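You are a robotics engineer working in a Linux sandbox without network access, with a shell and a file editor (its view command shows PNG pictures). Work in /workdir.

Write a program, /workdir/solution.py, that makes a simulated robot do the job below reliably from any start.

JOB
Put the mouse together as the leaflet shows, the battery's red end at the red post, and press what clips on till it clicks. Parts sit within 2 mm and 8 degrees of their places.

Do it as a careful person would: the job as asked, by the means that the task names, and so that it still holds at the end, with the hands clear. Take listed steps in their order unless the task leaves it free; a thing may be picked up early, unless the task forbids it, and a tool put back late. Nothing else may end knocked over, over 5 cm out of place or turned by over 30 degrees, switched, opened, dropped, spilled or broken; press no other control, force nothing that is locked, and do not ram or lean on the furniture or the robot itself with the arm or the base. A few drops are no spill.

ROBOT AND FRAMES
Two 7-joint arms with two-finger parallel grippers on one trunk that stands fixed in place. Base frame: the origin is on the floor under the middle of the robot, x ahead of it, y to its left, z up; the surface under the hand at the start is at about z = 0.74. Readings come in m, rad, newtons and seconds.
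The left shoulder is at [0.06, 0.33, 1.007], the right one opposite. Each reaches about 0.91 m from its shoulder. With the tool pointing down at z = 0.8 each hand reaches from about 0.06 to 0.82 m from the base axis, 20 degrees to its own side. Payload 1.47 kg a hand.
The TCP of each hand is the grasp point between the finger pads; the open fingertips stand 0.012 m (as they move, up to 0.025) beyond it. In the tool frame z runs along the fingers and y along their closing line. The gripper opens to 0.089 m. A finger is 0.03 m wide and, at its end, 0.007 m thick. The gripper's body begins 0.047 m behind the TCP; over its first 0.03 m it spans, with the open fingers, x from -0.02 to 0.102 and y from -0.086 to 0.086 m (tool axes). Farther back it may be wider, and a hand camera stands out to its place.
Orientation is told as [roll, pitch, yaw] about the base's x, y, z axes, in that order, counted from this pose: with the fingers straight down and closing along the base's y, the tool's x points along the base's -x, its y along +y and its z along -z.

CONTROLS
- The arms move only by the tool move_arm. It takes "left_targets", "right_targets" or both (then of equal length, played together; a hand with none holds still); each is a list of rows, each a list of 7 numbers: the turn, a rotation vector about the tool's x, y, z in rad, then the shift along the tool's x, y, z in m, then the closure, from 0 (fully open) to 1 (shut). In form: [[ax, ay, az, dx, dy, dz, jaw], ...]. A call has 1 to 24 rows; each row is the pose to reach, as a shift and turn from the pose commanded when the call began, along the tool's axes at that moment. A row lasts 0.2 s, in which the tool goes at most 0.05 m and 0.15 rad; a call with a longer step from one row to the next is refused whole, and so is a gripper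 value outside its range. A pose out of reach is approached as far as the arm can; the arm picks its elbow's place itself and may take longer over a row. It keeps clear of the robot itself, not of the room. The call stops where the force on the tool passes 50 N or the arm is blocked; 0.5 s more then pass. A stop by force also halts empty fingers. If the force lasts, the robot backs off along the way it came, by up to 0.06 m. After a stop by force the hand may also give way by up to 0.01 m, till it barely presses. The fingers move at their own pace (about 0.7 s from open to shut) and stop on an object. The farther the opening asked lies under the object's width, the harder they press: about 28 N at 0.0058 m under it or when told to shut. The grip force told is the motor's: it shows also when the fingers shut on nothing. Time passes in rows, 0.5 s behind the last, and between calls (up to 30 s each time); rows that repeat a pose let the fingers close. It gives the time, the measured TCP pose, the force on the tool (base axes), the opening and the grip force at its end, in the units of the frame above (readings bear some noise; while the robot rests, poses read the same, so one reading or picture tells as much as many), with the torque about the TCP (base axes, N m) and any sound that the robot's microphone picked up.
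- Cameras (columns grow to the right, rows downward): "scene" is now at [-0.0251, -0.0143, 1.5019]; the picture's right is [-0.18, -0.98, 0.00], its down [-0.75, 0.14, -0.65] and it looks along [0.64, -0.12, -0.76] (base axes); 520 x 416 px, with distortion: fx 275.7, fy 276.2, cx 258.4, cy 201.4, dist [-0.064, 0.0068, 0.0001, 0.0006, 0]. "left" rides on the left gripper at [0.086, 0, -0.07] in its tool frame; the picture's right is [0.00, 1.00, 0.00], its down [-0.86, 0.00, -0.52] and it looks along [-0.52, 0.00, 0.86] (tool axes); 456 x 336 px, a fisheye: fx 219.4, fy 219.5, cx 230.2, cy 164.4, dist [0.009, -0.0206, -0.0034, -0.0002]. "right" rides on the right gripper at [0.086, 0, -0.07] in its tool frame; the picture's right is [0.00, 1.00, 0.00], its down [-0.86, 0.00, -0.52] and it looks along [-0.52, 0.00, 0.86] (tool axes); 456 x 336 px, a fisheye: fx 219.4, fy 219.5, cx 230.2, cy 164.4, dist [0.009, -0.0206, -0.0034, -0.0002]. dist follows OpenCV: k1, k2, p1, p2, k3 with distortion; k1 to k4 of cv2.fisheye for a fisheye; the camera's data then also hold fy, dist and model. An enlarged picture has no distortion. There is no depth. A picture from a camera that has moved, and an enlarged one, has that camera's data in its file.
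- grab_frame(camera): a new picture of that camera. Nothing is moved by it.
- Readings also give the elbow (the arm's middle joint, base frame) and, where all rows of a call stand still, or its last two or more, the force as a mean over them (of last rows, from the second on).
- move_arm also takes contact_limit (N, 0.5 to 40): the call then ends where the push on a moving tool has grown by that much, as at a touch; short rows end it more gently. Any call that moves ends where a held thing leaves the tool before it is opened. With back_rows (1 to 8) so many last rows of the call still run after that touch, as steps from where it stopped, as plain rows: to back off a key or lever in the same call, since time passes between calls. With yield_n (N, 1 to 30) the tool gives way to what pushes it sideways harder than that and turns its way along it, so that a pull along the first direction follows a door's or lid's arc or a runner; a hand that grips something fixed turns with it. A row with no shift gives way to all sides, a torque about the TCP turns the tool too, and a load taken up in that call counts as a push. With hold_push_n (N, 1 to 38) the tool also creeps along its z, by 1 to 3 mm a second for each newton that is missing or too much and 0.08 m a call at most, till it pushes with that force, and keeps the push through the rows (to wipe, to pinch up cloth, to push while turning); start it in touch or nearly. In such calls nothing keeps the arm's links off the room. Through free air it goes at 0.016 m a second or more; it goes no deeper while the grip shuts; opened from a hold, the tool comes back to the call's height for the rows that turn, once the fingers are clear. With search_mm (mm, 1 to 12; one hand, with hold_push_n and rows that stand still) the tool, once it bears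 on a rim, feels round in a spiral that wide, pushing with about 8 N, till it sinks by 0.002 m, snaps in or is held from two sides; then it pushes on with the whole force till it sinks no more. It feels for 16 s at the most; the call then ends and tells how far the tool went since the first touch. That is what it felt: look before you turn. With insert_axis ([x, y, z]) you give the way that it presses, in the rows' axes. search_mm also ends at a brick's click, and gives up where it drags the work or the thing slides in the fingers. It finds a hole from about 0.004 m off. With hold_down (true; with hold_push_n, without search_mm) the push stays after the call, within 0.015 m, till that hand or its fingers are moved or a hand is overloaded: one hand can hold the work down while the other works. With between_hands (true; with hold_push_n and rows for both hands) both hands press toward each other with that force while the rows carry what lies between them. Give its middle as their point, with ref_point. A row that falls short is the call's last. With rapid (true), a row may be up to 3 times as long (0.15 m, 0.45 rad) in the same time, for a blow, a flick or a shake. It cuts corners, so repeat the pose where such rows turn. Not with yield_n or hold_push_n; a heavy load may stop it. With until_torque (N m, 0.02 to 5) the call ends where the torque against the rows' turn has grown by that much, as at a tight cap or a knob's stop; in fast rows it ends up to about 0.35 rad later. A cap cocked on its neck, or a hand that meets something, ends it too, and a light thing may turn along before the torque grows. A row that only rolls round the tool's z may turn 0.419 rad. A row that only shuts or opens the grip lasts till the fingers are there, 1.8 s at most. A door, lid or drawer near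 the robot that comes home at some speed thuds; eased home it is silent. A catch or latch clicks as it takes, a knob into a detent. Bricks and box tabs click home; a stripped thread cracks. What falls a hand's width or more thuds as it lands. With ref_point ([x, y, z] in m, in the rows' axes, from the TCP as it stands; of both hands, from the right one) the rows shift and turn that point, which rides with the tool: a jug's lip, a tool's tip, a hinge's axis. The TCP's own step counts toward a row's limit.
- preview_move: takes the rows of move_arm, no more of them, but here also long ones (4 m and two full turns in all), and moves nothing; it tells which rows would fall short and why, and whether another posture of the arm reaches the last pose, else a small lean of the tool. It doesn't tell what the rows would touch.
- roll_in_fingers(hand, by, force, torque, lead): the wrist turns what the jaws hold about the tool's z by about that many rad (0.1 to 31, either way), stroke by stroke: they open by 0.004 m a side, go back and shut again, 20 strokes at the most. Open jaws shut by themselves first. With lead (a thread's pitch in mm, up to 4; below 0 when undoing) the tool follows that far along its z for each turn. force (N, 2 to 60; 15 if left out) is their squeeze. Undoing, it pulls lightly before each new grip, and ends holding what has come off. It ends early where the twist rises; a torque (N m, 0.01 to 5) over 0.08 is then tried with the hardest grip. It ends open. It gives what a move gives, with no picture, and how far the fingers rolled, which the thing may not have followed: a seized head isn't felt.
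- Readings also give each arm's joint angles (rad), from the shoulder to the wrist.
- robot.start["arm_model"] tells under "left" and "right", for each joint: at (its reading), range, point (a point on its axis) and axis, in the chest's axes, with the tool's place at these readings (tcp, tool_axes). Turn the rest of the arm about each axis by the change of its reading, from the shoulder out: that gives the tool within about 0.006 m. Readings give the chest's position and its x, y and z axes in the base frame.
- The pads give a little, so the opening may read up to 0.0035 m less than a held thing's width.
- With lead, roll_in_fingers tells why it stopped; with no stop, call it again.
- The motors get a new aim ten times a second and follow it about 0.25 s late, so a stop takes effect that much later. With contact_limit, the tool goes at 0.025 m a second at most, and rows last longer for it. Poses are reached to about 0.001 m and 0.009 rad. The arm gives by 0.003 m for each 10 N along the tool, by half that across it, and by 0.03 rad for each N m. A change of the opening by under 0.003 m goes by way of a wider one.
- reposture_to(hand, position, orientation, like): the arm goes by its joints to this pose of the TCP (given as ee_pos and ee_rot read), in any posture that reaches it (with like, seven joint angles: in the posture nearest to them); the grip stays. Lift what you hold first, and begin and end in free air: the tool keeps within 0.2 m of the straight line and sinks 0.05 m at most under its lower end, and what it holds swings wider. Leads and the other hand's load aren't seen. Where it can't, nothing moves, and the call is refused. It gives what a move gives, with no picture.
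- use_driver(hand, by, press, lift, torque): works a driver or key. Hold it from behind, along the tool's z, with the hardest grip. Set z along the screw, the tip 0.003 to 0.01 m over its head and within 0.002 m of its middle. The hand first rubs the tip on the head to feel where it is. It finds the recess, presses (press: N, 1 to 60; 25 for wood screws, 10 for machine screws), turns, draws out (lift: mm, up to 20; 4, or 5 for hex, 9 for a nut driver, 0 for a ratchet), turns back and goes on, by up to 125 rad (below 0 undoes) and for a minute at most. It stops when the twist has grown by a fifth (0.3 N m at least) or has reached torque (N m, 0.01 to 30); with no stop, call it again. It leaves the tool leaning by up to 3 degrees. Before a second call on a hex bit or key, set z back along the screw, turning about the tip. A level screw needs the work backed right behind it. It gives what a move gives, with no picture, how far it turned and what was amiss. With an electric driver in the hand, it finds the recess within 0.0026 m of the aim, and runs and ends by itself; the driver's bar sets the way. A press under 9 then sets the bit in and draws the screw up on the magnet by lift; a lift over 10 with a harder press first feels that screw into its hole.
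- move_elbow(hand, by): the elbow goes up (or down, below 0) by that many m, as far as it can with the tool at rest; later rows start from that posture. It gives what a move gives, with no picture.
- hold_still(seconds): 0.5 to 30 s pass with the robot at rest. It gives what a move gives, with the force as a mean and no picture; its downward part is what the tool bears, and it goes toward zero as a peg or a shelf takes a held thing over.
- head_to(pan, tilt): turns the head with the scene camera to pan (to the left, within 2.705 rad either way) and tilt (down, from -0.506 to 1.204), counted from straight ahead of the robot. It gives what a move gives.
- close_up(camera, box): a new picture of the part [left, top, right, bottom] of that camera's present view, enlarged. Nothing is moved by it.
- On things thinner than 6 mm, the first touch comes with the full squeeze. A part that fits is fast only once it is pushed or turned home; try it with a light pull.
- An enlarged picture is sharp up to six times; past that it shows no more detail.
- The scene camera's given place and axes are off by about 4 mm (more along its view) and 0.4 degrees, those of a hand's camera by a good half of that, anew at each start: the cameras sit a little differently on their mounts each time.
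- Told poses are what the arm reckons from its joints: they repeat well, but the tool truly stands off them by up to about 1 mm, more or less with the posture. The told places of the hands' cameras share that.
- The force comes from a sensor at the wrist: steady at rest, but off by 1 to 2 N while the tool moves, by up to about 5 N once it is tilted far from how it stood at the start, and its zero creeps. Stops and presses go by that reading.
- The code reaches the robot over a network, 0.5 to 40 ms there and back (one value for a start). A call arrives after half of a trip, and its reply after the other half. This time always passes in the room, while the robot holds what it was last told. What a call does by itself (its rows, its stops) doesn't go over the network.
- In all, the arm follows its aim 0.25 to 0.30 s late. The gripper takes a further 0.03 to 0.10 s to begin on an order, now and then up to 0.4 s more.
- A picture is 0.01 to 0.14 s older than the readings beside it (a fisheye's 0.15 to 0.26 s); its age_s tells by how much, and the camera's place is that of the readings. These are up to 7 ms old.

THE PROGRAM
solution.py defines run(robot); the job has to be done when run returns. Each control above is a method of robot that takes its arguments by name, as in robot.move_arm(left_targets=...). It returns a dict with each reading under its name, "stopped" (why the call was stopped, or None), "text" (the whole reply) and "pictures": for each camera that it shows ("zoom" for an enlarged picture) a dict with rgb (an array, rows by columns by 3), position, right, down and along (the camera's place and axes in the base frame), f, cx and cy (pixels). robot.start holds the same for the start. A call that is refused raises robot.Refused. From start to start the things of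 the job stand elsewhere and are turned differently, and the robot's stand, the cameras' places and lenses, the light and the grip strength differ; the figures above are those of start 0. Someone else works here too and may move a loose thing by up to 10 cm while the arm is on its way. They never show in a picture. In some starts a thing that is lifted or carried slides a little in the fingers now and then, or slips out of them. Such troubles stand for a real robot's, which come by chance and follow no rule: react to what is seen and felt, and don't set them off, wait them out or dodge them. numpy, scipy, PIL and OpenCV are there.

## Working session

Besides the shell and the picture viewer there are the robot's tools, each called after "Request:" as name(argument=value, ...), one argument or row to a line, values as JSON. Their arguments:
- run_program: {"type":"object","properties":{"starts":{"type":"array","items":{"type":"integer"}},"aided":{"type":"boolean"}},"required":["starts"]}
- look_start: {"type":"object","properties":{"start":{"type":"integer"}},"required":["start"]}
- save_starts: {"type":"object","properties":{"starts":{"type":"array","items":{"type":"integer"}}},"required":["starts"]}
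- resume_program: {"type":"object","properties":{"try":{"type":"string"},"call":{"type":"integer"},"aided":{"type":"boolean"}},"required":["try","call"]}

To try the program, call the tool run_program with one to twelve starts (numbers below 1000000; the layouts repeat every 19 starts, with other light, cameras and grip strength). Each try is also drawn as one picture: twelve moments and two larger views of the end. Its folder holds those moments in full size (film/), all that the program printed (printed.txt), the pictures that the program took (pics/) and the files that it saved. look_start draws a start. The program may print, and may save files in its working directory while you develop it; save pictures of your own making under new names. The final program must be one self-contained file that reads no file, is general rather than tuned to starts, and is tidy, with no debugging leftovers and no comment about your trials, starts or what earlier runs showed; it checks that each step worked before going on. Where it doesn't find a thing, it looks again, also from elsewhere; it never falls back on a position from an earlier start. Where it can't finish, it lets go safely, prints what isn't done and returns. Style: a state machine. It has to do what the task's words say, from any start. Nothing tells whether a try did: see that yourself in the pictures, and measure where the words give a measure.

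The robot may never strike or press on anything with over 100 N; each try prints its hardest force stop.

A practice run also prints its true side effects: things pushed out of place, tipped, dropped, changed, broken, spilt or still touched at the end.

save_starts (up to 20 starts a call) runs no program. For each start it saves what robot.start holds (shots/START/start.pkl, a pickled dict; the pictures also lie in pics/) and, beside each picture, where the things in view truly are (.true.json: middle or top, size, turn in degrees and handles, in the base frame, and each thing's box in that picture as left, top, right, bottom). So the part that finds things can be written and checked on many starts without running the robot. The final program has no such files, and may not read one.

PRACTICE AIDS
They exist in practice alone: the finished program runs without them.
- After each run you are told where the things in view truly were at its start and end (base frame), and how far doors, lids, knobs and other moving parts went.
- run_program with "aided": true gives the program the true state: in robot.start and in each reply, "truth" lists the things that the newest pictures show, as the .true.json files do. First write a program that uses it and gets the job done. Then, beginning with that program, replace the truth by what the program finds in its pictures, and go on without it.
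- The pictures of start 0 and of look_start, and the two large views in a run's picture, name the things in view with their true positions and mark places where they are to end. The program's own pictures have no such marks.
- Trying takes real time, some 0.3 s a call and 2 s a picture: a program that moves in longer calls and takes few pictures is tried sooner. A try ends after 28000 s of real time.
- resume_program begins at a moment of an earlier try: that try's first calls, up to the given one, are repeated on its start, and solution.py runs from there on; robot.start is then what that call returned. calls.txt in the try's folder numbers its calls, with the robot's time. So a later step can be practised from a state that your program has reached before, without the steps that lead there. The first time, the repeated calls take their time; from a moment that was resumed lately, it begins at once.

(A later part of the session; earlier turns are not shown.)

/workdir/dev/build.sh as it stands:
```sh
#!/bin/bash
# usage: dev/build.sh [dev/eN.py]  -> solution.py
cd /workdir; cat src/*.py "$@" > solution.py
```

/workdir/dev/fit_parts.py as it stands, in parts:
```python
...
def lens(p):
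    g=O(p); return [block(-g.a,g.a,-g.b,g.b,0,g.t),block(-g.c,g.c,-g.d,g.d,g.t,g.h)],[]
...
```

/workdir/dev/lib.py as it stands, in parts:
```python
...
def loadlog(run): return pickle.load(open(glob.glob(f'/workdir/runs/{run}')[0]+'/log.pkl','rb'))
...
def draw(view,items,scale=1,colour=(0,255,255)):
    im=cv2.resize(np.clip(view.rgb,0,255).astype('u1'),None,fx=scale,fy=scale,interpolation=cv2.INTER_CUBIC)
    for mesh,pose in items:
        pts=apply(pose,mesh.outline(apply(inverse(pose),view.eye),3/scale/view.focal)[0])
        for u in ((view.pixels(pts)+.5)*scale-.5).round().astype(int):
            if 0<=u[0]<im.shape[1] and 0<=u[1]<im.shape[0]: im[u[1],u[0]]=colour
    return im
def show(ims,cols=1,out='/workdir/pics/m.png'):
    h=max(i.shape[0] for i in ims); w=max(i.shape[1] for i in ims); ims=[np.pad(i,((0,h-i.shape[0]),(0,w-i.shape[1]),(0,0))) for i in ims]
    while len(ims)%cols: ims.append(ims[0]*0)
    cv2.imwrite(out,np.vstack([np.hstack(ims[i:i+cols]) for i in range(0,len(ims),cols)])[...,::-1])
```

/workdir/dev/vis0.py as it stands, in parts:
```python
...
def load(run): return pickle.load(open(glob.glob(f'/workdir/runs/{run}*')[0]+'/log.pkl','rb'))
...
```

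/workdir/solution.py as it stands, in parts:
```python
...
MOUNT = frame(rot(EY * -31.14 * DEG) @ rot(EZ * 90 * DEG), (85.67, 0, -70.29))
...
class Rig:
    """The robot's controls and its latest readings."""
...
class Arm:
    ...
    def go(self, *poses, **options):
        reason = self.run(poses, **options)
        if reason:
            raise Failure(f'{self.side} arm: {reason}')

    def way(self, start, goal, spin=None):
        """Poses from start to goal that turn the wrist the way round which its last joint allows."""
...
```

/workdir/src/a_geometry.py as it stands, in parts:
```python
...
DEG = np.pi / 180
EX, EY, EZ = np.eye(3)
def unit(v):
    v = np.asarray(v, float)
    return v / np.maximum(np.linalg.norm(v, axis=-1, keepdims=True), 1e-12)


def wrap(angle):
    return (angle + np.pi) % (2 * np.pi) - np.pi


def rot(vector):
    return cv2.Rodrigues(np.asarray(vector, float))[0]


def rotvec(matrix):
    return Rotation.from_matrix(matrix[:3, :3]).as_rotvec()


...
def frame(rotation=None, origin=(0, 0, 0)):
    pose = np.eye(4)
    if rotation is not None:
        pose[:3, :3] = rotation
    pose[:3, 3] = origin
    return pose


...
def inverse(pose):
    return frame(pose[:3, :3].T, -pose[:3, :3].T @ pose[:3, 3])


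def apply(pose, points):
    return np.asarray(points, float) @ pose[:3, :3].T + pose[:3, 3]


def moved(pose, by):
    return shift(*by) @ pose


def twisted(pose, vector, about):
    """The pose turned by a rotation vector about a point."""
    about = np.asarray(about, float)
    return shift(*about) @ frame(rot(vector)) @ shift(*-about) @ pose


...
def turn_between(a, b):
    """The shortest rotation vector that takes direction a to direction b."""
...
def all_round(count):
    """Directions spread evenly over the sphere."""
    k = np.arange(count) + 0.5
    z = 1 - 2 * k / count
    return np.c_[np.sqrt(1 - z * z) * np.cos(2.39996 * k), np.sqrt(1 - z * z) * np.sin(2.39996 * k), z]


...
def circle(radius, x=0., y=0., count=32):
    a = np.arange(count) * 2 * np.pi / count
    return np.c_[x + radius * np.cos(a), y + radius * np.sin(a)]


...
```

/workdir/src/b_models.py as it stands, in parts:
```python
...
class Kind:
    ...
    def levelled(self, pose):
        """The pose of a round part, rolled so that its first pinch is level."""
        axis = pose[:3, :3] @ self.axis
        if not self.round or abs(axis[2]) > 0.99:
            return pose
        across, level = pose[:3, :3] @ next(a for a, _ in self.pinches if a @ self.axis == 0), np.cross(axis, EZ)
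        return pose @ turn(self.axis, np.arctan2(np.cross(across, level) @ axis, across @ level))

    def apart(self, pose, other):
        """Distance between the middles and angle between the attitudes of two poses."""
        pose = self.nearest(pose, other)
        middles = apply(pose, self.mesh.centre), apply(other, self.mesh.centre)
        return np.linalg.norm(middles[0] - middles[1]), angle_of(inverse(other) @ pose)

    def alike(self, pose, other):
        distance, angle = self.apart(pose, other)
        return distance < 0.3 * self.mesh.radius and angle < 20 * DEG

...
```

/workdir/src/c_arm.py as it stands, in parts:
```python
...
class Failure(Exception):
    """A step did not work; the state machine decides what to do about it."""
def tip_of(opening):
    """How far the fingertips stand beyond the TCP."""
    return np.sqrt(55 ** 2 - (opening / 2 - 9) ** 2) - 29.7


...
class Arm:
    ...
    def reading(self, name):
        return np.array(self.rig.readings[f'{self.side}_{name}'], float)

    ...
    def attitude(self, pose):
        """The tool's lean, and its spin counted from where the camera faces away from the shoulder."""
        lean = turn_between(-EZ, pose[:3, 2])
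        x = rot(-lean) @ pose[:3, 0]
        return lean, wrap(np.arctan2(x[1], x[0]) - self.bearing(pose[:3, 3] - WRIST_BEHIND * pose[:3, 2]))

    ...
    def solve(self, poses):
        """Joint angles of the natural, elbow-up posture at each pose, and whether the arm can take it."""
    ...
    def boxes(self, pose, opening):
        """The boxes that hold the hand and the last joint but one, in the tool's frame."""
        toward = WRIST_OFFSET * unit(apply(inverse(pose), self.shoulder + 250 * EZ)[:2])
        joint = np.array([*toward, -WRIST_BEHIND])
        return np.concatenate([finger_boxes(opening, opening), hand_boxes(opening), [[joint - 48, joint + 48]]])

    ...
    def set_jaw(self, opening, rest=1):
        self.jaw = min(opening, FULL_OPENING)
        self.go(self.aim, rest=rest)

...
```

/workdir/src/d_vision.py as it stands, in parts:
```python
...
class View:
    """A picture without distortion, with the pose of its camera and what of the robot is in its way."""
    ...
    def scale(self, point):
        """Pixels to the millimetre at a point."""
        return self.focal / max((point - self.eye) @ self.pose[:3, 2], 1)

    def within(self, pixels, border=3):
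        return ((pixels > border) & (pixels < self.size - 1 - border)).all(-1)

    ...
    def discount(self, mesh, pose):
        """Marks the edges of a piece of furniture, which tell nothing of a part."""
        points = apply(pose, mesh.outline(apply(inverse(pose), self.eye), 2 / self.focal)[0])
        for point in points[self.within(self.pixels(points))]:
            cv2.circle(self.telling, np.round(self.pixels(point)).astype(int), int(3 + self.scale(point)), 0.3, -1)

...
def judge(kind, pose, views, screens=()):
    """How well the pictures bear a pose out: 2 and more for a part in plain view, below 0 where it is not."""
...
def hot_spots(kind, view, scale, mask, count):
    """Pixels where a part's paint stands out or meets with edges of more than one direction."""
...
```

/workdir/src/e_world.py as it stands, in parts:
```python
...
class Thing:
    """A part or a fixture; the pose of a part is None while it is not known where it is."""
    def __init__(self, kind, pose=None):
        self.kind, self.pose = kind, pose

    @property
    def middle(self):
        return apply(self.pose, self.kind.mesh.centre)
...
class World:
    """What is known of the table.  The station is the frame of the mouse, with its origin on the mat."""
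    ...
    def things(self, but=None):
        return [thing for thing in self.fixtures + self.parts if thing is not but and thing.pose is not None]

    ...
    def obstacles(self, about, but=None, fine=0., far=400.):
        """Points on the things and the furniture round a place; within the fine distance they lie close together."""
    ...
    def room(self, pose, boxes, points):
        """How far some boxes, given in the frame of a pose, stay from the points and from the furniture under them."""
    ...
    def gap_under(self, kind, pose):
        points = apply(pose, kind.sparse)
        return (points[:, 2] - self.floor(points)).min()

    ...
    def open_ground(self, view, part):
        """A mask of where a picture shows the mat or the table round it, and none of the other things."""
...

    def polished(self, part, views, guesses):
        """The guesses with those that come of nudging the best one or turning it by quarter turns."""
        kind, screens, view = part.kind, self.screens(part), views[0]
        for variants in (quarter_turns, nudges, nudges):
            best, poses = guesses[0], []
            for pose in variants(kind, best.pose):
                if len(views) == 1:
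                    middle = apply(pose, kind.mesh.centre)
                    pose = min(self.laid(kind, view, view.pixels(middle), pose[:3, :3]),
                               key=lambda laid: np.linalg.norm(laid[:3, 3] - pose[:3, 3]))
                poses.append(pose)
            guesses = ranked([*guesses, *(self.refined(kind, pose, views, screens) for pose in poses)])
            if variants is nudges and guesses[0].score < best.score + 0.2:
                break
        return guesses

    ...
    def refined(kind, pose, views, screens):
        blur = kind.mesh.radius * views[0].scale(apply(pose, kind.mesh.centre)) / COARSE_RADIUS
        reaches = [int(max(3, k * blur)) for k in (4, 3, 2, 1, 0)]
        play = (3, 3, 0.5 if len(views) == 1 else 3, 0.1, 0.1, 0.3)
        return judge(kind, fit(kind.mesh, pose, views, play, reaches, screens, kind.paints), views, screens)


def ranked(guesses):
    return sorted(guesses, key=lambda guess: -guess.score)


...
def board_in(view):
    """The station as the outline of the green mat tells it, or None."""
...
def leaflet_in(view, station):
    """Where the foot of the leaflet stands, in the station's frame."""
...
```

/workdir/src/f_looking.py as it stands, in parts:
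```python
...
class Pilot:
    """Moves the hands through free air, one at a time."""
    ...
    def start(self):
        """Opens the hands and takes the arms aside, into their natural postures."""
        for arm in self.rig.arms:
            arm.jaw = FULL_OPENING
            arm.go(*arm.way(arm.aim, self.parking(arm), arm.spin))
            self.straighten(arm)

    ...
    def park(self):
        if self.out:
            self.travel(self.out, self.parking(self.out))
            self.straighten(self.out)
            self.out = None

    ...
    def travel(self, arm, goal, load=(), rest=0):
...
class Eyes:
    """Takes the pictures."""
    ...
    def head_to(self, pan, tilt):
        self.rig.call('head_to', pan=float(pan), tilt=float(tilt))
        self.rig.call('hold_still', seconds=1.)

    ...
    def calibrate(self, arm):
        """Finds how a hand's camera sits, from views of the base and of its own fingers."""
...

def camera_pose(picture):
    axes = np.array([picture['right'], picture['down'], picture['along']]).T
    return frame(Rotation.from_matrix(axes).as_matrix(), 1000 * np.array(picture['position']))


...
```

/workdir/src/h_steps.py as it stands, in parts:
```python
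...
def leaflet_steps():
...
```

```bash
cd /workdir
python - <<'E'
import re
p='/workdir/src/f_looking.py'; s=open(p).read()
s=s.replace('''def camera_pose(picture):''','''class Scout:
    """Finds the station and the parts: roughly with the head's camera, then closely with a hand's."""

    ORDER = CIRCUIT_BOARD, WHEEL, PALM_SHELL, BATTERY, PINK_COVER, GREY_COVER, RECEIVER, LENS, WEIGHT, SWITCH, BUTTON

    def __init__(self, rig, pilot, eyes):
        self.rig, self.pilot, self.eyes, self.world = rig, pilot, eyes, None
        self.lens = rig.readings['pictures']['scene']

    def find_station(self):
        """Turns the head to the project board; the world as that shows it, and the view."""
        size = np.array(self.lens['rgb'].shape[1::-1])
        for pan, tilt in itertools.product((0, -0.5, 0.5), (0.87, 0.65)):
            self.eyes.head_to(pan, tilt)
            station = board_in(self.eyes.scene_view([(*0.15 * size, *0.85 * size)]))
            if station is not None:
                self.eyes.head_to(np.arctan2(station[1, 3], station[0, 3]), tilt)
                view = self.overview(station, 80)
                station = board_in(view)
                if station is not None:
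                    self.world = self.pilot.world = World(station, leaflet_in(view, station))
                    return view
        raise Failure('the project board is not to be seen')

    def overview(self, station, margin):
        """A sharp view of the mat and of so much of the table round it."""
        camera = self.eyes.scene_fix @ camera_pose(self.rig.call('grab_frame', camera='scene')['pictures']['scene'])
        corners = list(itertools.product((MAT[0] - margin, MAT[1] + margin), (MAT[2] - margin, MAT[3] + margin), [0]))
        seen = apply(inverse(camera) @ station, corners)
        size, tile = np.array(self.lens['rgb'].shape[1::-1]), self.lens['f'] * np.array([0.33, 0.264])
        pixels = np.clip([self.lens['cx'], self.lens['cy']] + self.lens['f'] * seen[:, :2] / seen[:, 2:], 0, size)
        low, high = pixels.min(0), pixels.max(0)
        lines = [np.linspace(a, b - t, int(np.ceil((b - a - t) / (0.88 * t))) + 1) for a, b, t in zip(low, high, tile)]
        return self.eyes.scene_view([(*corner, *(corner + tile)) for corner in itertools.product(*lines)])

    def survey(self, parts, view):
        """Gives each of the parts its likeliest pose in a view from the head."""
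        world = self.world
        view.discount(PROJECT_BOARD, world.station)
        view.discount(LEAFLET, world.leaflet_pose)
        for part in parts:
            part.pose = None
        for part in sorted(parts, key=lambda part: self.ORDER.index(part.kind)):
            kind, mask = part.kind, world.open_ground(view, part)
            if kind in ON_STANDS and not part.absent:
                part.pose = world.station @ ON_STANDS[kind]
                continue
            for spot in part.absent:
                cv2.circle(mask, view.pixels(spot).astype(int), int(kind.mesh.radius * view.scale(spot)), 0, -1)
            pixels = hot_spots(kind, view, view.scale(world.station[:3, 3]), mask, 8)
            guesses = world.search(part, [view], pixels, 1.5)
            part.pose, part.sure = guesses[0].pose if guesses else None, False

    def locate(self, part, arm):
        """Looks at a part from near by, and from several sides; whether it was where it was thought to be."""
        world, kind, middle = self.world, part.kind, part.middle
        views, guesses = [], [Guess(part.pose, 0.)]
        tour = self.eyes.tour(arm, middle, apply(part.pose, kind.sparse[::5]), part, kind.mesh.radius + 22)
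        for view in itertools.islice(tour, 4):
            view.discount(PROJECT_BOARD, world.station)
            views.insert(0, view)
            if len(views) > 1:
                mask = world.open_ground(view, part)
                pixels = [view.pixels(middle), *hot_spots(kind, view, view.scale(middle), mask, 3)]
                guesses = world.search(part, views, pixels, 1.5, [guess.pose for guess in guesses[:3]])
                rival = max([guess.score for guess in guesses if not kind.alike(guess.pose, guesses[0].pose)], default=-9)
                if guesses[0].score > max(2.2 - 0.4 * len(views), rival + 1.2 - 0.3 * len(views)):
                    part.pose, part.sure = world.rested(part, guesses[0].pose, views), True
                    return True
                if guesses[0].score < 0.5 * len(views) - 1.5:
                    break
        part.absent.append(middle)
        return False


def camera_pose(picture):''')
open(p,'w').write(s)
p='/workdir/src/e_world.py'; s=open(p).read()
s=s.replace('''        self.kind, self.pose = kind, pose

''','''        self.kind, self.pose = kind, pose
        self.sure, self.absent = False, []  # whether it was seen from near by, and where it was looked for in vain

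''')
s=s.replace('''    def polished(self''','''    def search(self, part, views, pixels, enough, known=()):
        """Guesses of a part's pose: first as it would rest on the flat and, if none is good enough, turned any way."""
        guesses = [self.refined(part.kind, pose, views, self.screens(part)) for pose in known]
        guesses = ranked(guesses + self.guesses(part, views, pixels, part.kind.downs))
        if not guesses or guesses[0].score < enough:
            guesses = ranked(guesses + self.guesses(part, views, pixels, all_round(70), keep=16))
        return self.polished(part, views, guesses) if guesses and (len(views) > 1 or guesses[0].score < 2.5) else guesses

    def rested(self, part, pose, views):
        """The pose, squared up if the part rests flat on one of its sides."""
        kind, screens = part.kind, self.screens(part)
        pose = fit(kind.mesh, kind.levelled(pose), views, (1, 1, 1, 0.05, 0.05, 0.05), (4, 3, 3), screens, kind.paints)
        tilt = min((turn_between(pose[:3, :3] @ same[:3, :3] @ down, -EZ) for same in kind.symmetries for down in kind.downs),
                   key=np.linalg.norm)
        if np.linalg.norm(tilt) * kind.mesh.radius > 0.7:
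            return pose
        pose = twisted(pose, tilt, apply(pose, kind.mesh.centre))
        return fit(kind.mesh, pose, views, (1, 1, 1, 1e-4, 1e-4, 0.05), (3, 3), screens, kind.paints)

    def polished(self''')
open(p,'w').write(s)
E
cat > dev/wrap.py <<'E'


# ---- dev only
import pickle, time, traceback
np.set_printoptions(suppress=True, precision=2, linewidth=200)
LOG = []
T0 = time.time()
def pack(v): return dict(jpg=cv2.imencode('.jpg', np.clip(v.rgb * .8, 0, 255).astype('u1'), [1, 96, cv2.IMWRITE_JPEG_SAMPLING_FACTOR, cv2.IMWRITE_JPEG_SAMPLING_FACTOR_444])[1], focal=v.focal, centre=v.centre, pose=v.pose.copy(), fingers=[p for _, p in v.screens])
def wstate(w): return None if w is None else dict(station=w.station, leaflet=w.leaflet, base=w.base.pose, parts=[(p.kind.name, p.pose) for p in w.parts])
def note(*a): print('[%4.0f]' % (time.time() - T0), *a, flush=True)
CTX = dict(tag='', calls=0)
def _patch():
    hv, sv, call = Eyes.hand_view, Eyes.scene_view, Rig.call
    def hand_view(self, arm, point, half):
        v = hv(self, arm, point, half)
        LOG.append(dict(tag=CTX['tag'], call=CTX['calls'], side=arm.side, tool=arm.pose, opening=arm.opening, point=point, world=wstate(self.pilot.world), truth=self.rig.readings.get('truth'), **pack(v))); return v
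    def scene_view(self, boxes):
        v = sv(self, boxes); LOG.append(dict(tag='scene', call=CTX['calls'], world=wstate(self.pilot.world), truth=self.rig.readings.get('truth'), **pack(v))); return v
    def call2(self, control, **a):
        r = call(self, control, **a); CTX['calls'] += 1
        for line in r['text'].split('\n'):
            if 'sound' in line.lower() or 'heard' in line.lower(): note('   call', CTX['calls'], line[:200])
        if r['stopped']: note('   call', CTX['calls'], 'stopped:', r['stopped'])
        return r
    Eyes.hand_view, Eyes.scene_view, Rig.call = hand_view, scene_view, call2
_patch()
def save_log(): pickle.dump(LOG, open('log.pkl', 'wb'))
def local(w, pose):
    q = inverse(w.station) @ pose
    return '%s e%s' % (q[:3, 3], np.round(Rotation.from_matrix(q[:3, :3]).as_euler('xyz') / DEG, 1))
E
cat > dev/e13.py <<'E'

def run(robot):
    try:
        rig=Rig(robot); pilot=Pilot(rig); eyes=Eyes(rig,pilot); scout=Scout(rig,pilot,eyes); steps=leaflet_steps()
        pilot.start(); note('parked')
        view=scout.find_station(); w=scout.world; w.parts=[s.part for s in steps]; note('station',w.station[:3,3],view.size)
        scout.survey(w.parts,view); note('surveyed')
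        for arm in sorted(rig.arms,key=lambda a:np.linalg.norm(a.shoulder-w.station[:3,3])):
            CTX['tag']='cal'; eyes.calibrate(arm); d=inverse(MOUNT)@arm.mount; note('cal',arm.side,d[:3,3],rotvec(d)/DEG,arm.bias,w.station[:3,3],rotvec(w.station)/DEG)
        for i,p in sorted(enumerate(w.parts),key=lambda e:e[1].middle[1]):
            arm=min(rig.arms,key=lambda a:np.linalg.norm(a.shoulder-p.middle)); CTX['tag']='locate %d'%i; old=p.pose; n=len(LOG)
            ok=scout.locate(p,arm); note(i,p.kind.name,arm.side,ok,len(LOG)-n,local(w,p.pose),'gap %.2f'%w.gap_under(p.kind,p.pose),'moved',np.round(p.kind.apart(old,p.pose),2))
        pilot.park(); LOG.append(dict(tag='end',world=wstate(w),mounts=[(a.mount,a.bias) for a in rig.arms]))
    except Exception: traceback.print_exc()
    save_log()
E
dev/build.sh dev/wrap.py dev/e13.py
```

```text
(no output)
```

Request:
run_program(
  starts=[0],
  aided=true,
)

```text
start 0: the program ran to its end; ended at 276 s after 122 calls; force stops 0; side effects: none; picture: runs/018_start0/film.png
truly, at the start (base frame, m): blue receiver middle [0.618, 0.169, 0.759], turned -79.0 degrees; brass weight middle [0.776, 0.12, 0.759], turned 107.0 degrees; brass weight middle [0.683, 0.186, 0.759], turned 17.0 degrees; yellow lens middle [0.464, -0.149, 0.747], turned -3.0 degrees; mouse circuit board middle [0.572, 0.032, 0.767], turned -90.0 degrees; grey scroll wheel middle [0.732, -0.223, 0.764], turned -90.0 degrees; mouse battery middle [0.735, 0.197, 0.758], turned -128.0 degrees; white speed button middle [0.677, -0.262, 0.763], turned 165.0 degrees; pink button cover middle [0.553, -0.232, 0.761], turned 109.0 degrees; grey button cover middle [0.583, -0.065, 0.761], turned 161.0 degrees; pink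 palm shell middle [0.565, -0.339, 0.768], turned -156.0 degrees; blue t-shirt middle [0.569, 0.364, 0.773], its own corners (two of the hem, then the upper outer ends) [[0.689, 0.327, 0.746], [0.576, 0.426, 0.746], [0.557, 0.4, 0.745], [0.613, 0.289, 0.745]], the middle of its top edge [0.505, 0.388, 0.749], 20% lying open; green t-shirt middle [0.57, -0.572, 0.773], its own corners (two of the hem, then the upper outer ends) [[0.689, -0.609, 0.746], [0.577, -0.51, 0.746], [0.557, -0.536, 0.745], [0.613, -0.647, 0.745]], the middle of its top edge [0.505, -0.548, 0.749], 20% lying open; cream basket middle [0.582, 0.37, 0.77], turned -90.0 degrees; green project board middle [0.637, -0.098, 0.753], turned -90.0 degrees; yellow basket middle [0.582, -0.566, 0.77], turned -90.0 degrees
truly, at the end (base frame, m): blue receiver middle [0.618, 0.169, 0.759], turned -79.0 degrees; brass weight middle [0.683, 0.186, 0.759], turned 17.0 degrees; yellow lens middle [0.464, -0.149, 0.747], turned -3.0 degrees; mouse circuit board middle [0.572, 0.032, 0.767], turned -90.0 degrees; grey scroll wheel middle [0.732, -0.223, 0.764], turned -90.0 degrees; mouse battery middle [0.735, 0.197, 0.758], turned -128.0 degrees; white speed button middle [0.677, -0.262, 0.763], turned 165.0 degrees; pink button cover middle [0.553, -0.232, 0.761], turned 109.0 degrees; grey button cover middle [0.583, -0.065, 0.761], turned 161.0 degrees; pink palm shell middle [0.565, -0.339, 0.768], turned -156.0 degrees; blue t-shirt middle [0.569, 0.364, 0.773], its own corners (two of the hem, then the upper outer ends) [[0.689, 0.327, 0.746], [0.576, 0.426, 0.746], [0.557, 0.4, 0.745], [0.613, 0.289, 0.745]], the middle of its top edge [0.505, 0.388, 0.749], 20% lying open; cream basket middle [0.582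, 0.37, 0.77], turned -90.0 degrees; green t-shirt middle [0.57, -0.572, 0.773], its own corners (two of the hem, then the upper outer ends) [[0.689, -0.609, 0.746], [0.577, -0.51, 0.746], [0.557, -0.536, 0.745], [0.613, -0.647, 0.745]], the middle of its top edge [0.505, -0.548, 0.749], 20% lying open; yellow basket middle [0.582, -0.566, 0.77], turned -90.0 degrees
[   8] parked
[  15] station [ 665.77 -101.51  745.55] [1370  667]
[  21] surveyed
[  44] cal right [ 1.15 -0.02 -0.13] [-0.35 -0.12 -0.38] [0. 0. 0.] [666.83 -97.1  751.29] [ -0.     0.   -89.65]
[  73] cal left [ 0.81  0.99 -3.22] [0.05 0.18 0.  ] [-0.15  0.38  0.02] [666.83 -97.1  751.29] [ -0.     0.   -89.65]
[  86] 12 palm shell right True 2 [ 251.09 -126.65    0.19] e[ -1.    0.3 -65.5] gap -0.39 moved [9.5  0.01]
[  96] 9 speed button right True 2 [164.15   9.07   0.82] e[ 0.  -0.  75.5] gap 0.82 moved [2.5  0.02]
[ 105] 10 pink cover right True 2 [ 167.36 -116.71  -12.85] e[  81.1   -4.  -160.7] gap -0.30 moved [2.21 0.02]
[ 124] 8 scroll wheel right True 3 [125.39  64.59  13.07] e[0.  0.  0.1] gap 3.07 moved [0.57 0.  ]
[ 134] 4 lens right True 2 [  50.33 -203.61  -10.96] e[  0.    0.  -93.4] gap 0.04 moved [2.95 0.02]
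[ 143] 11 grey cover right True 2 [-35.56 -50.2  -12.56] e[ -81.1   -4.  -108.6] gap -0.02 moved [2.21 0.09]
[ 153] 7 microswitch right True 2 [-37.5  135.08 -10.58] e[-0.  -0.  90.1] gap 0.42 moved [1.63 3.13]
[ 167] 5 circuit board left True 2 [-130.41  -94.13    7.98] e[ 0.  -0.  -0.4] gap 7.98 moved [0.96 0.01]
[ 175] 6 microswitch left True 2 [-157.99   16.92    0.07] e[ -0.   -0.  110.1] gap 0.07 moved [1.57 3.12]
[ 183] 3 weight left True 2 [-217.4   110.26    8.35] e[ 0.  -0.  97.3] gap -0.15 moved [2.98 0.02]
[ 190] 0 receiver left True 2 [-267.19  -47.53   -0.17] e[   0.    -0.  -169.8] gap -0.17 moved [2.16 0.02]
[ 197] 2 weight left True 2 [-283.84   17.81    8.3 ] e[  0.   -0.  106.8] gap -0.20 moved [2.98 0.01]
[ 205] 1 battery left True 2 [-294.15   69.27    7.07] e[180.   -0.  -38.5] gap 0.12 moved [3.44 0.05]
```

```bash
cd /workdir && cat >> dev/lib.py <<'E'
KIND={k.name:k for k in list(globals().values()) if isinstance(k,Kind)}
def unpack(l): return View((cv2.imdecode(l['jpg'],1)/.8).astype('f4'),l['focal'],l['centre'],l['pose'].copy(),[(FINGER,p) for p in l['fingers']])
def restore(s):
    w=World(s['station'],s['leaflet']); w.base.pose=s['base']; w.parts=[Thing(KIND[n],p) for n,p in s['parts']]; return w
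def label(im,t): cv2.putText(im,t,(3,14),0,.45,(255,255,0),1); return im
E
cat > dev/ov.py <<'E'
# usage: ov.py RUN cols size [tag prefixes or indices]  overlays the world of the NEXT differently tagged entry
exec(open('/workdir/dev/lib.py').read())
L=loadlog(sys.argv[1]); cols=int(sys.argv[2]); size=int(sys.argv[3]); ims=[]
for i,l in enumerate(L):
    if 'jpg' not in l or not any((a.isdigit() and int(a)==i) or (not a.isdigit() and l['tag'].startswith(a)) for a in sys.argv[4:]): continue
    nxt=next((m for m in L[i:] if m['tag']!=l['tag']),l); v=unpack(l); w=restore(l.get('after') or nxt['world'])
    items=[(t.kind.mesh,t.pose) for t in w.things() if v.within(v.pixels(t.middle),-50)]
    ims.append(label(draw(v,items,size/v.rgb.shape[1]),'%d %s'%(i,l['tag'])))
show(ims,cols)
E
python dev/ov.py 018_start0 7 260 locate
```

```text
(no output)
```

View /workdir/pics/m.png

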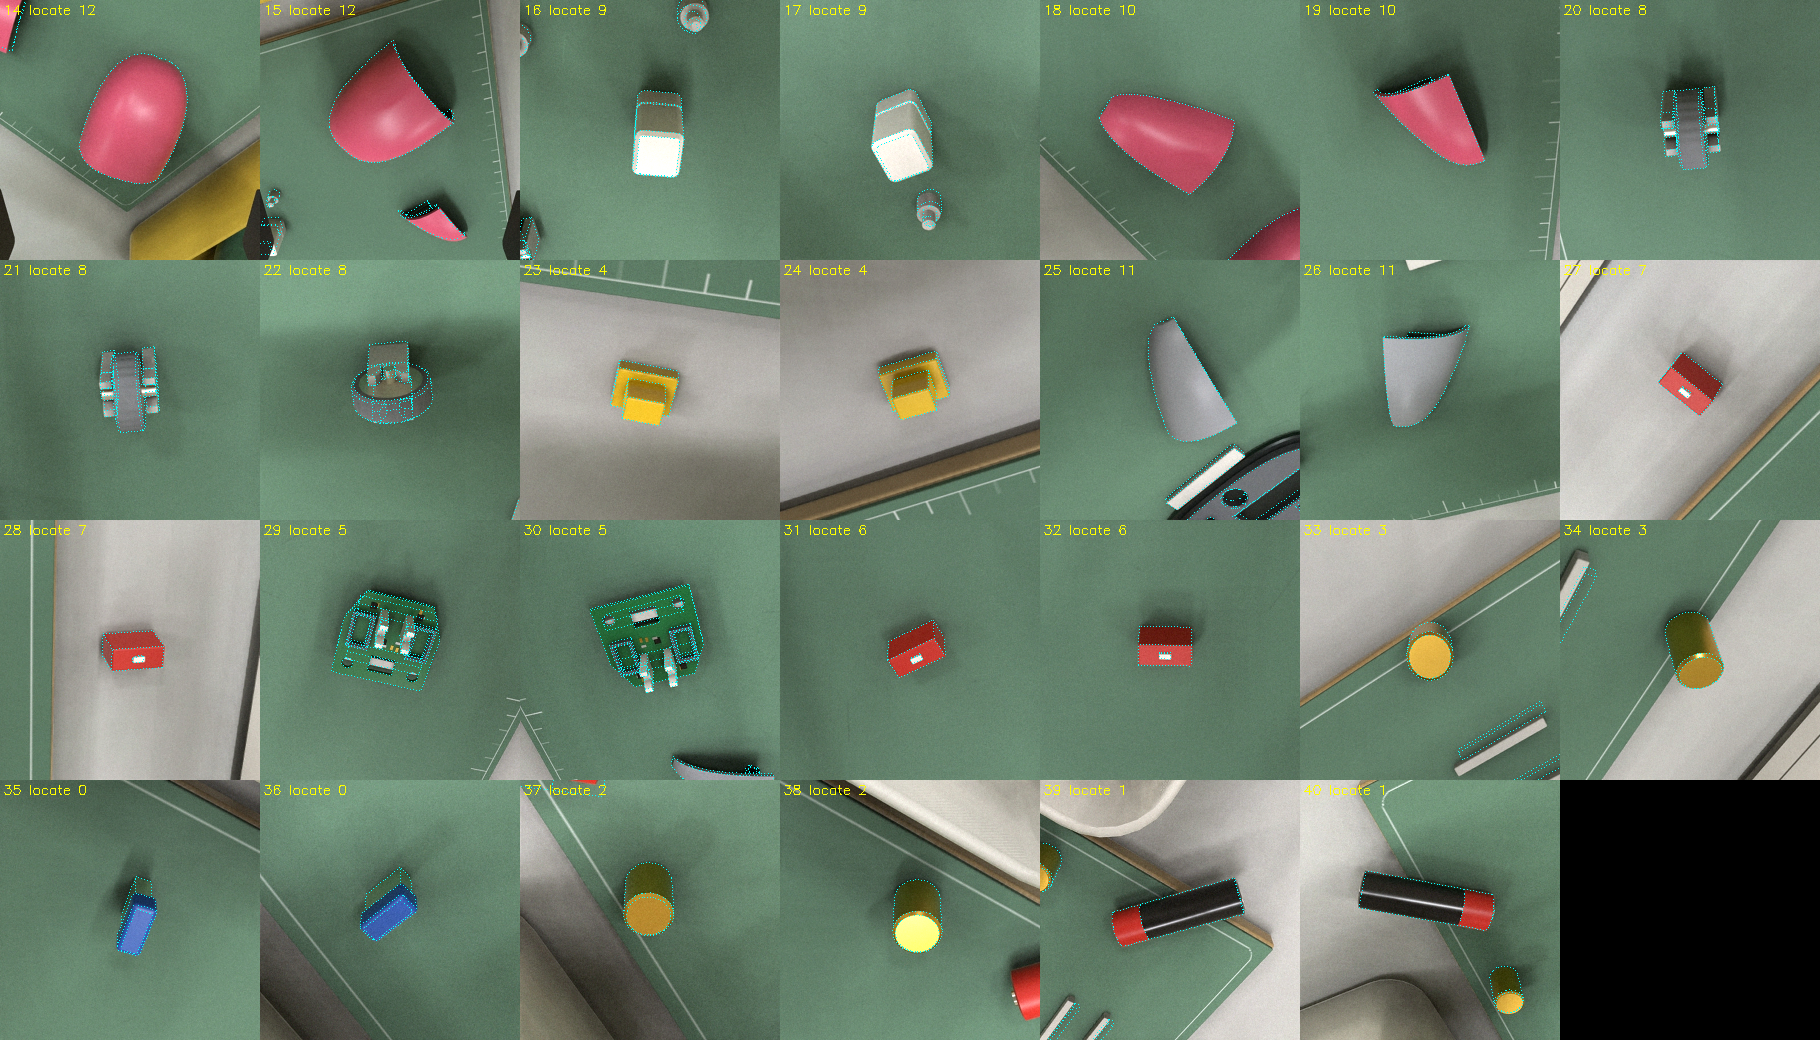

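```bash
cd /workdir && cat >> dev/wrap.py <<'E'
KIND = {k.name: k for k in list(globals().values()) if isinstance(k, Kind)}
def resumed(robot, run):
    """rig etc. at the end of an earlier experiment"""
    s = int(run.split('start')[1]); now = dict(robot.start); first = pickle.load(open(f'/workdir/shots/{s}/start.pkl', 'rb'))
    class R:
        start = {**first, **{k: v for k, v in now.items() if k != 'pictures'}}
        def __getattr__(self, n): return getattr(robot, n)
    rig = Rig(R()); pilot = Pilot(rig); eyes = Eyes(rig, pilot); scout = Scout(rig, pilot, eyes); steps = leaflet_steps()
    end = pickle.load(open(f'/workdir/runs/{run}/log.pkl', 'rb'))[-1]; S = end['world']
    w = World(S['station'], S['leaflet']); w.parts = [x.part for x in steps]
    for p, (_, q) in zip(w.parts, S['parts']): p.pose = q; p.sure = True
    for a, (m, b) in zip(rig.arms, end['mounts']): a.mount, a.bias = m, b; a.aim = a.pose
    scout.world = pilot.world = w; eyes.calibrated = list(rig.arms)
    return rig, pilot, eyes, scout, steps, w
def inhand(eyes, arm, part, held, tag):
    CTX['tag'] = tag; arm.go(arm.aim, rest=5); pose = arm.pose @ inverse(held); k = part.kind
    v = eyes.hand_view(arm, apply(pose, k.mesh.centre), k.mesh.radius + 12)
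    q = fit(k.mesh, pose, [v], (2, 2, 2, .15, .15, .15), (20, 14, 10, 6, 4, 3, 3), (), k.paints); part.pose = q
    LOG[-1]['after'] = wstate(eyes.pilot.world); d = inverse(pose) @ q
    note(tag, 'open %.1f' % arm.opening, 'F', arm.reading('finger_force'), 'shift', apply(d, k.mesh.centre) - k.mesh.centre, 'turn', rotvec(d) / DEG, 'score %.1f' % judge(k, q, [v]).score)
    return inverse(q) @ arm.pose
E
cat > dev/e14.py <<'E'

def run(robot):
    try:
        rig,pilot,eyes,scout,steps,w=resumed(robot,'018_start0'); L,R=rig.arms; arm=R; mat=w.station[2,3]
        # pink: lengthwise, vertical;  grey: along its z
        part=w.parts[10]; P=part.pose; y=unit(P[:3,0]*[1,1,0]); best=None
        for s in (1,-1):
            Rm=np.c_[np.cross(s*y,-EZ),s*y,-EZ]; c=apply(P,(33.25,12,12)); t=frame(Rm,(c[0],c[1],mat+0.4+tip_of(49.4)))
            if arm.solve(t)[1][0] and (best is None or abs(arm.attitude(t)[1])<abs(arm.attitude(best)[1])): best=t
        t=best; arm.jaw=56; pilot.travel(arm,moved(t,50*EZ)); arm.go(moved(t,4*EZ),stride=15,rest=2); note(arm.run([moved(t,-1.5*EZ)],stride=.6,contact_limit=2.))
        note('tip over mat',arm.pose[2,3]-tip_of(56)-mat); arm.go(moved(arm.aim,1.5*EZ),rest=2); note('tip over mat',arm.pose[2,3]-tip_of(49.4)-mat,arm.force)
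        held=inverse(P)@arm.pose; inhand(eyes,arm,part,held,'A open'); arm.set_jaw(49.4-6,3); note(arm.force); inhand(eyes,arm,part,held,'A shut')
        base=arm.aim; arm.go(moved(base,40*EZ),stride=10); inhand(eyes,arm,part,held,'A up'); rig.call('hold_still',seconds=20); inhand(eyes,arm,part,held,'A later')
        arm.go(moved(base,4*EZ),stride=10); arm.run([base],stride=.6,contact_limit=3.); arm.set_jaw(58,2); arm.go(moved(base,60*EZ)); inhand(eyes,arm,part,inverse(P)@arm.pose,'A left')
        P=part.pose=w.refined(part.kind,part.pose,[unpack_last()],()).pose if 0 else part.pose
        part=w.parts[11]; P=part.pose; y=unit(P[:3,2]*[1,1,0]); best=None
        for s in (1,-1):
            Rm=np.c_[np.cross(s*y,-EZ),s*y,-EZ]; c=apply(P,(20,-18,15.5)); t=frame(Rm,(c[0],c[1],mat+0.5+tip_of(32)))
            if arm.solve(t)[1][0] and (best is None or abs(arm.attitude(t)[1])<abs(arm.attitude(best)[1])): best=t
        t=best; arm.jaw=42; note('room',w.room(t,arm.boxes(t,42),w.obstacles(t[:3,3],part,80))); pilot.travel(arm,moved(t,50*EZ)); arm.go(t,stride=10,rest=2)
        held=inverse(P)@arm.pose; inhand(eyes,arm,part,held,'B open'); arm.set_jaw(31,3); inhand(eyes,arm,part,held,'B light'); arm.set_jaw(26,3); inhand(eyes,arm,part,held,'B shut')
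        arm.go(moved(t,40*EZ),stride=10); inhand(eyes,arm,part,held,'B up'); rig.call('hold_still',seconds=20); inhand(eyes,arm,part,held,'B later')
    except Exception: traceback.print_exc()
    save_log()
E
dev/build.sh dev/wrap.py dev/e14.py; tail -3 runs/018_start0/calls.txt
```

```text
120 271.8 s move_arm
121 271.8 s close_up
122 276.0 s move_arm
```

Request:
resume_program(
  try="018_start0",
  call=122,
  aided=true,
)

```text
start 0: the program ran to its end; ended at 330 s after 26 calls; force stops 0; side effects: ms cover grey is still touched; picture: runs/019_start0/film.png
truly, at the start (base frame, m): blue receiver middle [0.618, 0.169, 0.759], turned -79.0 degrees; brass weight middle [0.776, 0.12, 0.759], turned 107.0 degrees; brass weight middle [0.683, 0.186, 0.759], turned 17.0 degrees; yellow lens middle [0.464, -0.149, 0.747], turned -3.0 degrees; mouse circuit board middle [0.572, 0.032, 0.767], turned -90.0 degrees; grey scroll wheel middle [0.732, -0.223, 0.764], turned -90.0 degrees; mouse battery middle [0.735, 0.197, 0.758], turned -128.0 degrees; white speed button middle [0.677, -0.262, 0.763], turned 165.0 degrees; pink button cover middle [0.553, -0.232, 0.761], turned 109.0 degrees; grey button cover middle [0.583, -0.065, 0.761], turned 161.0 degrees; pink palm shell middle [0.565, -0.339, 0.768], turned -156.0 degrees; blue t-shirt middle [0.569, 0.364, 0.773], its own corners (two of the hem, then the upper outer ends) [[0.689, 0.327, 0.746], [0.576, 0.426, 0.746], [0.557, 0.4, 0.745], [0.613, 0.289, 0.745]], the middle of its top edge [0.505, 0.388, 0.749], 20% lying open; green t-shirt middle [0.57, -0.572, 0.773], its own corners (two of the hem, then the upper outer ends) [[0.689, -0.609, 0.746], [0.577, -0.51,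 0.746], [0.557, -0.536, 0.745], [0.613, -0.647, 0.745]], the middle of its top edge [0.505, -0.548, 0.749], 20% lying open; cream basket middle [0.582, 0.37, 0.77], turned -90.0 degrees; green project board middle [0.637, -0.098, 0.753], turned -90.0 degrees; yellow basket middle [0.582, -0.566, 0.77], turned -90.0 degrees
truly, at the end (base frame, m): blue receiver middle [0.618, 0.169, 0.759], turned -79.0 degrees; brass weight middle [0.683, 0.186, 0.759], turned 17.0 degrees; yellow lens middle [0.464, -0.149, 0.747], turned -3.0 degrees; mouse circuit board middle [0.572, 0.032, 0.767], turned -90.0 degrees; grey scroll wheel middle [0.732, -0.223, 0.764], turned -90.0 degrees; mouse battery middle [0.735, 0.197, 0.758], turned -128.0 degrees; red microswitch middle [0.683, 0.06, 0.756], turned -160.0 degrees; white speed button middle [0.677, -0.262, 0.763], turned 165.0 degrees; pink button cover middle [0.552, -0.231, 0.761], turned 109.0 degrees; grey button cover middle [0.583, -0.065, 0.761], turned 162.0 degrees; pink palm shell middle [0.565, -0.339, 0.768], turned -156.0 degrees; green project board middle [0.637, -0.098, 0.753], turned -90.0 degrees; black mouse base middle [0.667, -0.098, 0.761], turned -90.0 degrees; blue t-shirt middle [0.569, 0.364, 0.773], its own corners (two of the hem, then the upper outer ends) [[0.689, 0.327, 0.746], [0.576, 0.426, 0.746], [0.557, 0.4, 0.745], [0.613, 0.289, 0.745]], the middle of its top edge [0.505, 0.388, 0.749], 20% lying open; cream basket middle [0.582, 0.37, 0.77], turned -90.0 degrees; mouse leaflet middle [0.932, -0.098, 0.873], turned -90.0 degrees
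[ 133]    call 3 stopped: stopped in row 10 (right hand): the force on the tool changed by as much as was asked; the commanded pose now lies on the row's line, as far along as the tool got
[ 133] stopped in row 10 (right hand): the force on the tool changed by as much as was asked; the commanded pose now lies on the row's line, as far along as the tool got
[ 133] tip over mat -0.004833635137515557
[ 134] tip over mat 0.2975442854303765 [-0.3 -0.2  0.2]
[ 135] A open open 56.1 F 0.0 shift [ 0.23  0.   -0.17] turn [ 0.51 -0.36  0.26] score 3.3
[ 136] [-0.1 -0.1  0.1]
[ 138] A shut open 49.9 F 27.6 shift [ 0.58  0.22 -0.03] turn [0.04 0.02 0.05] score 2.6
[ 142] A up open 49.9 F 27.2 shift [ 0.43 -0.19 -0.33] turn [ 0.67 -0.23  0.13] score 2.8
[ 158] A later open 49.9 F 26.8 shift [ 0.42 -0.25 -0.37] turn [ 0.84 -0.27  0.04] score 2.8
[ 164] A left open 58.3 F 0.2 shift [ 0.96  0.04 -0.76] turn [ 0.3   0.14 -0.06] score 4.1
[ 164] room 1.3777791866648386
[ 167] B open open 42.5 F 0.1 shift [1.12 0.89 0.12] turn [-0.26  0.45  1.55] score 0.2
[ 169]    call 26 stopped: stopped in row 4 (right hand): the held thing left the tool; the commanded pose is now the measured one
Traceback (most recent call last):
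  File "solution.py", line 1813, in run
    held=inverse(P)@arm.pose; inhand(eyes,arm,part,held,'B open'); arm.set_jaw(31,3); inhand(eyes,arm,part,held,'B light'); arm.set_jaw(26,3); inhand(eyes,arm,part,held,'B shut')
                                                                   ~~~~~~~~~~~^^^^^^
  File "solution.py", line 676, in set_jaw
    self.go(self.aim, rest=rest)
    ~~~~~~~^^^^^^^^^^^^^^^^^^^^^
  File "solution.py", line 659, in go
    raise Failure(f'{self.side} arm: {reason}')
<run_path>.Failure: right arm: stopped in row 4 (right hand): the held thing left the tool; the commanded pose is now the measured one
```

```bash
cd /workdir && python dev/ov.py 019_start0 3 456 A B; tail -8 runs/019_start0/calls.txt
```

```text
141 320.1 s move_arm
142 321.8 s move_arm
143 321.9 s close_up
144 324.3 s move_arm
145 326.2 s move_arm
146 327.9 s move_arm
147 327.9 s close_up
148 330.3 s move_arm
```

View /workdir/pics/m.png

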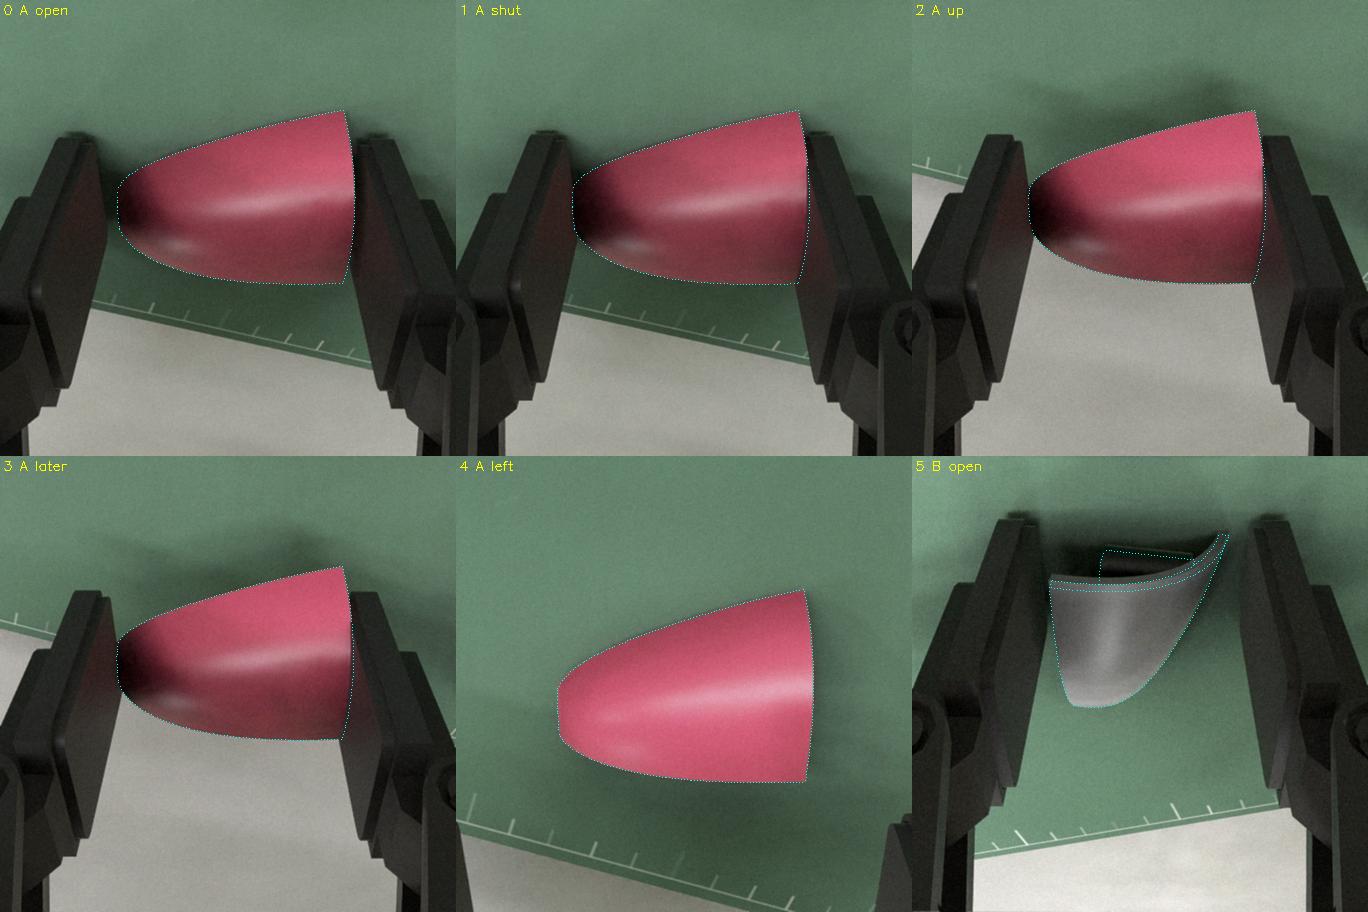

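```bash
cd /workdir
python - <<'E'
exec(open('/workdir/dev/lib.py').read())
def com(k):
    V=0;C=0
    for p,t,_ in k.surfaces:
        f=p[t]; v=np.linalg.det(f)/6; V+=v.sum(); C=C+(f.sum(1)/4*v[:,None]).sum(0)
    return C/V,V
for k in (PINK_COVER,PALM_SHELL,LENS,RECEIVER,CIRCUIT_BOARD):
    c,V=com(k); print(k.name,c,V)
    H=ConvexHull(k.mesh.hull); P=k.mesh.hull; seen=[]
    for eq in H.equations:
        if any(eq[:3]@s>0.9999 for s in seen): continue
        seen.append(eq[:3]); on=P[np.abs(P@eq[:3]+eq[3])<0.03]; R=rot(turn_between(eq[:3],-EZ))
        try: h=ConvexHull((on@R.T)[:,:2])
        except Exception: continue
        m=-(h.equations[:,:2]@(R@c)[:2]+h.equations[:,2]).max(); hh=-(c@eq[:3]+eq[3])
        if m>-1 and h.volume>20: print('  down',np.round(eq[:3],3).tolist(),'margin %.1f height %.1f area %.0f'%(m,hh,h.volume))
E
```

```text
pink cover [26.84 18.85 14.88] 3739.518117207306
  down [-0.141, -0.428, -0.893] margin 2.4 height 12.3 area 386
  down [-0.946, -0.271, -0.179] margin 1.8 height 17.7 area 142
  down [-0.086, -0.979, -0.183] margin 6.6 height 9.9 area 504
  down [-1.0, -0.0, -0.0] margin 1.3 height 18.3 area 257
palm shell [-22.34   0.01  19.26] 11659.644575356058
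  down [-0.169, 0.022, 0.985] margin 0.3 height 13.7 area 31
  down [-0.169, -0.022, 0.985] margin 0.3 height 13.7 area 31
  down [-0.072, 0.022, 0.997] margin -0.0 height 13.8 area 34
  down [-0.072, -0.022, 0.997] margin -0.0 height 13.8 area 34
  down [0.0, -0.0, -1.0] margin 28.1 height 19.3 area 3492
  down [1.0, -0.0, 0.0] margin 12.5 height 30.7 area 1571
lens [0.   0.   5.02] 1413.2760000000003
  down [0.0, 0.0, -1.0] margin 6.0 height 5.0 area 192
  down [1.0, 0.0, 0.0] margin -0.9 height 6.0 area 66
  down [-0.0, -1.0, 0.0] margin -0.9 height 8.0 area 49
  down [-0.0, 1.0, 0.0] margin -0.9 height 8.0 area 49
  down [-0.0, 0.95, 0.312] margin 3.4 height 7.3 area 92
  down [-1.0, 0.0, 0.0] margin -0.9 height 6.0 area 66
  down [0.963, 0.0, 0.269] margin 2.5 height 5.5 area 125
  down [-0.963, -0.0, 0.269] margin 2.5 height 5.5 area 125
  down [0.0, -0.0, 1.0] margin 3.4 height 8.4 area 67
  down [-0.0, -0.95, 0.312] margin 3.4 height 7.3 area 92
receiver [-0.  -0.   9.5] 1073.4550390716686
  down [0.0, 0.0, -1.0] margin 2.1 height 9.5 area 50
  down [0.996, -0.0, -0.093] margin 1.8 height 6.9 area 44
  down [-0.996, -0.0, -0.093] margin 1.8 height 6.9 area 44
  down [-0.0, 0.996, -0.088] margin 1.5 height 2.9 area 128
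  down [-0.0, -0.996, -0.088] margin 1.5 height 2.9 area 128
  down [-0.0, 0.0, 1.0] margin 2.2 height 7.5 area 55
circuit board [2.03 0.   2.48] 3856.5776133333334
  down [-0.0, 1.0, -0.0] margin -0.9 height 21.0 area 43
  down [-0.0, -0.0, -1.0] margin 19.0 height 2.5 area 1666
  down [0.447, -0.894, -0.0] margin -0.9 height 21.0 area 24
  down [-0.0, -1.0, 0.0] margin -0.9 height 21.0 area 43
  down [-0.0, -0.721, 0.693] margin 2.3 height 14.5 area 389
  down [-1.0, 0.0, 0.0] margin -0.9 height 23.0 area 65
  down [0.0, 0.721, 0.693] margin 2.3 height 14.5 area 389
  down [-0.493, -0.0, 0.87] margin 9.4 height 10.6 area 832
  down [0.447, 0.894, 0.0] margin -0.9 height 21.0 area 24
  down [0.926, 0.0, 0.377] margin 7.9 height 17.2 area 332
  down [1.0, 0.0, 0.0] margin -0.9 height 19.0 area 43
```

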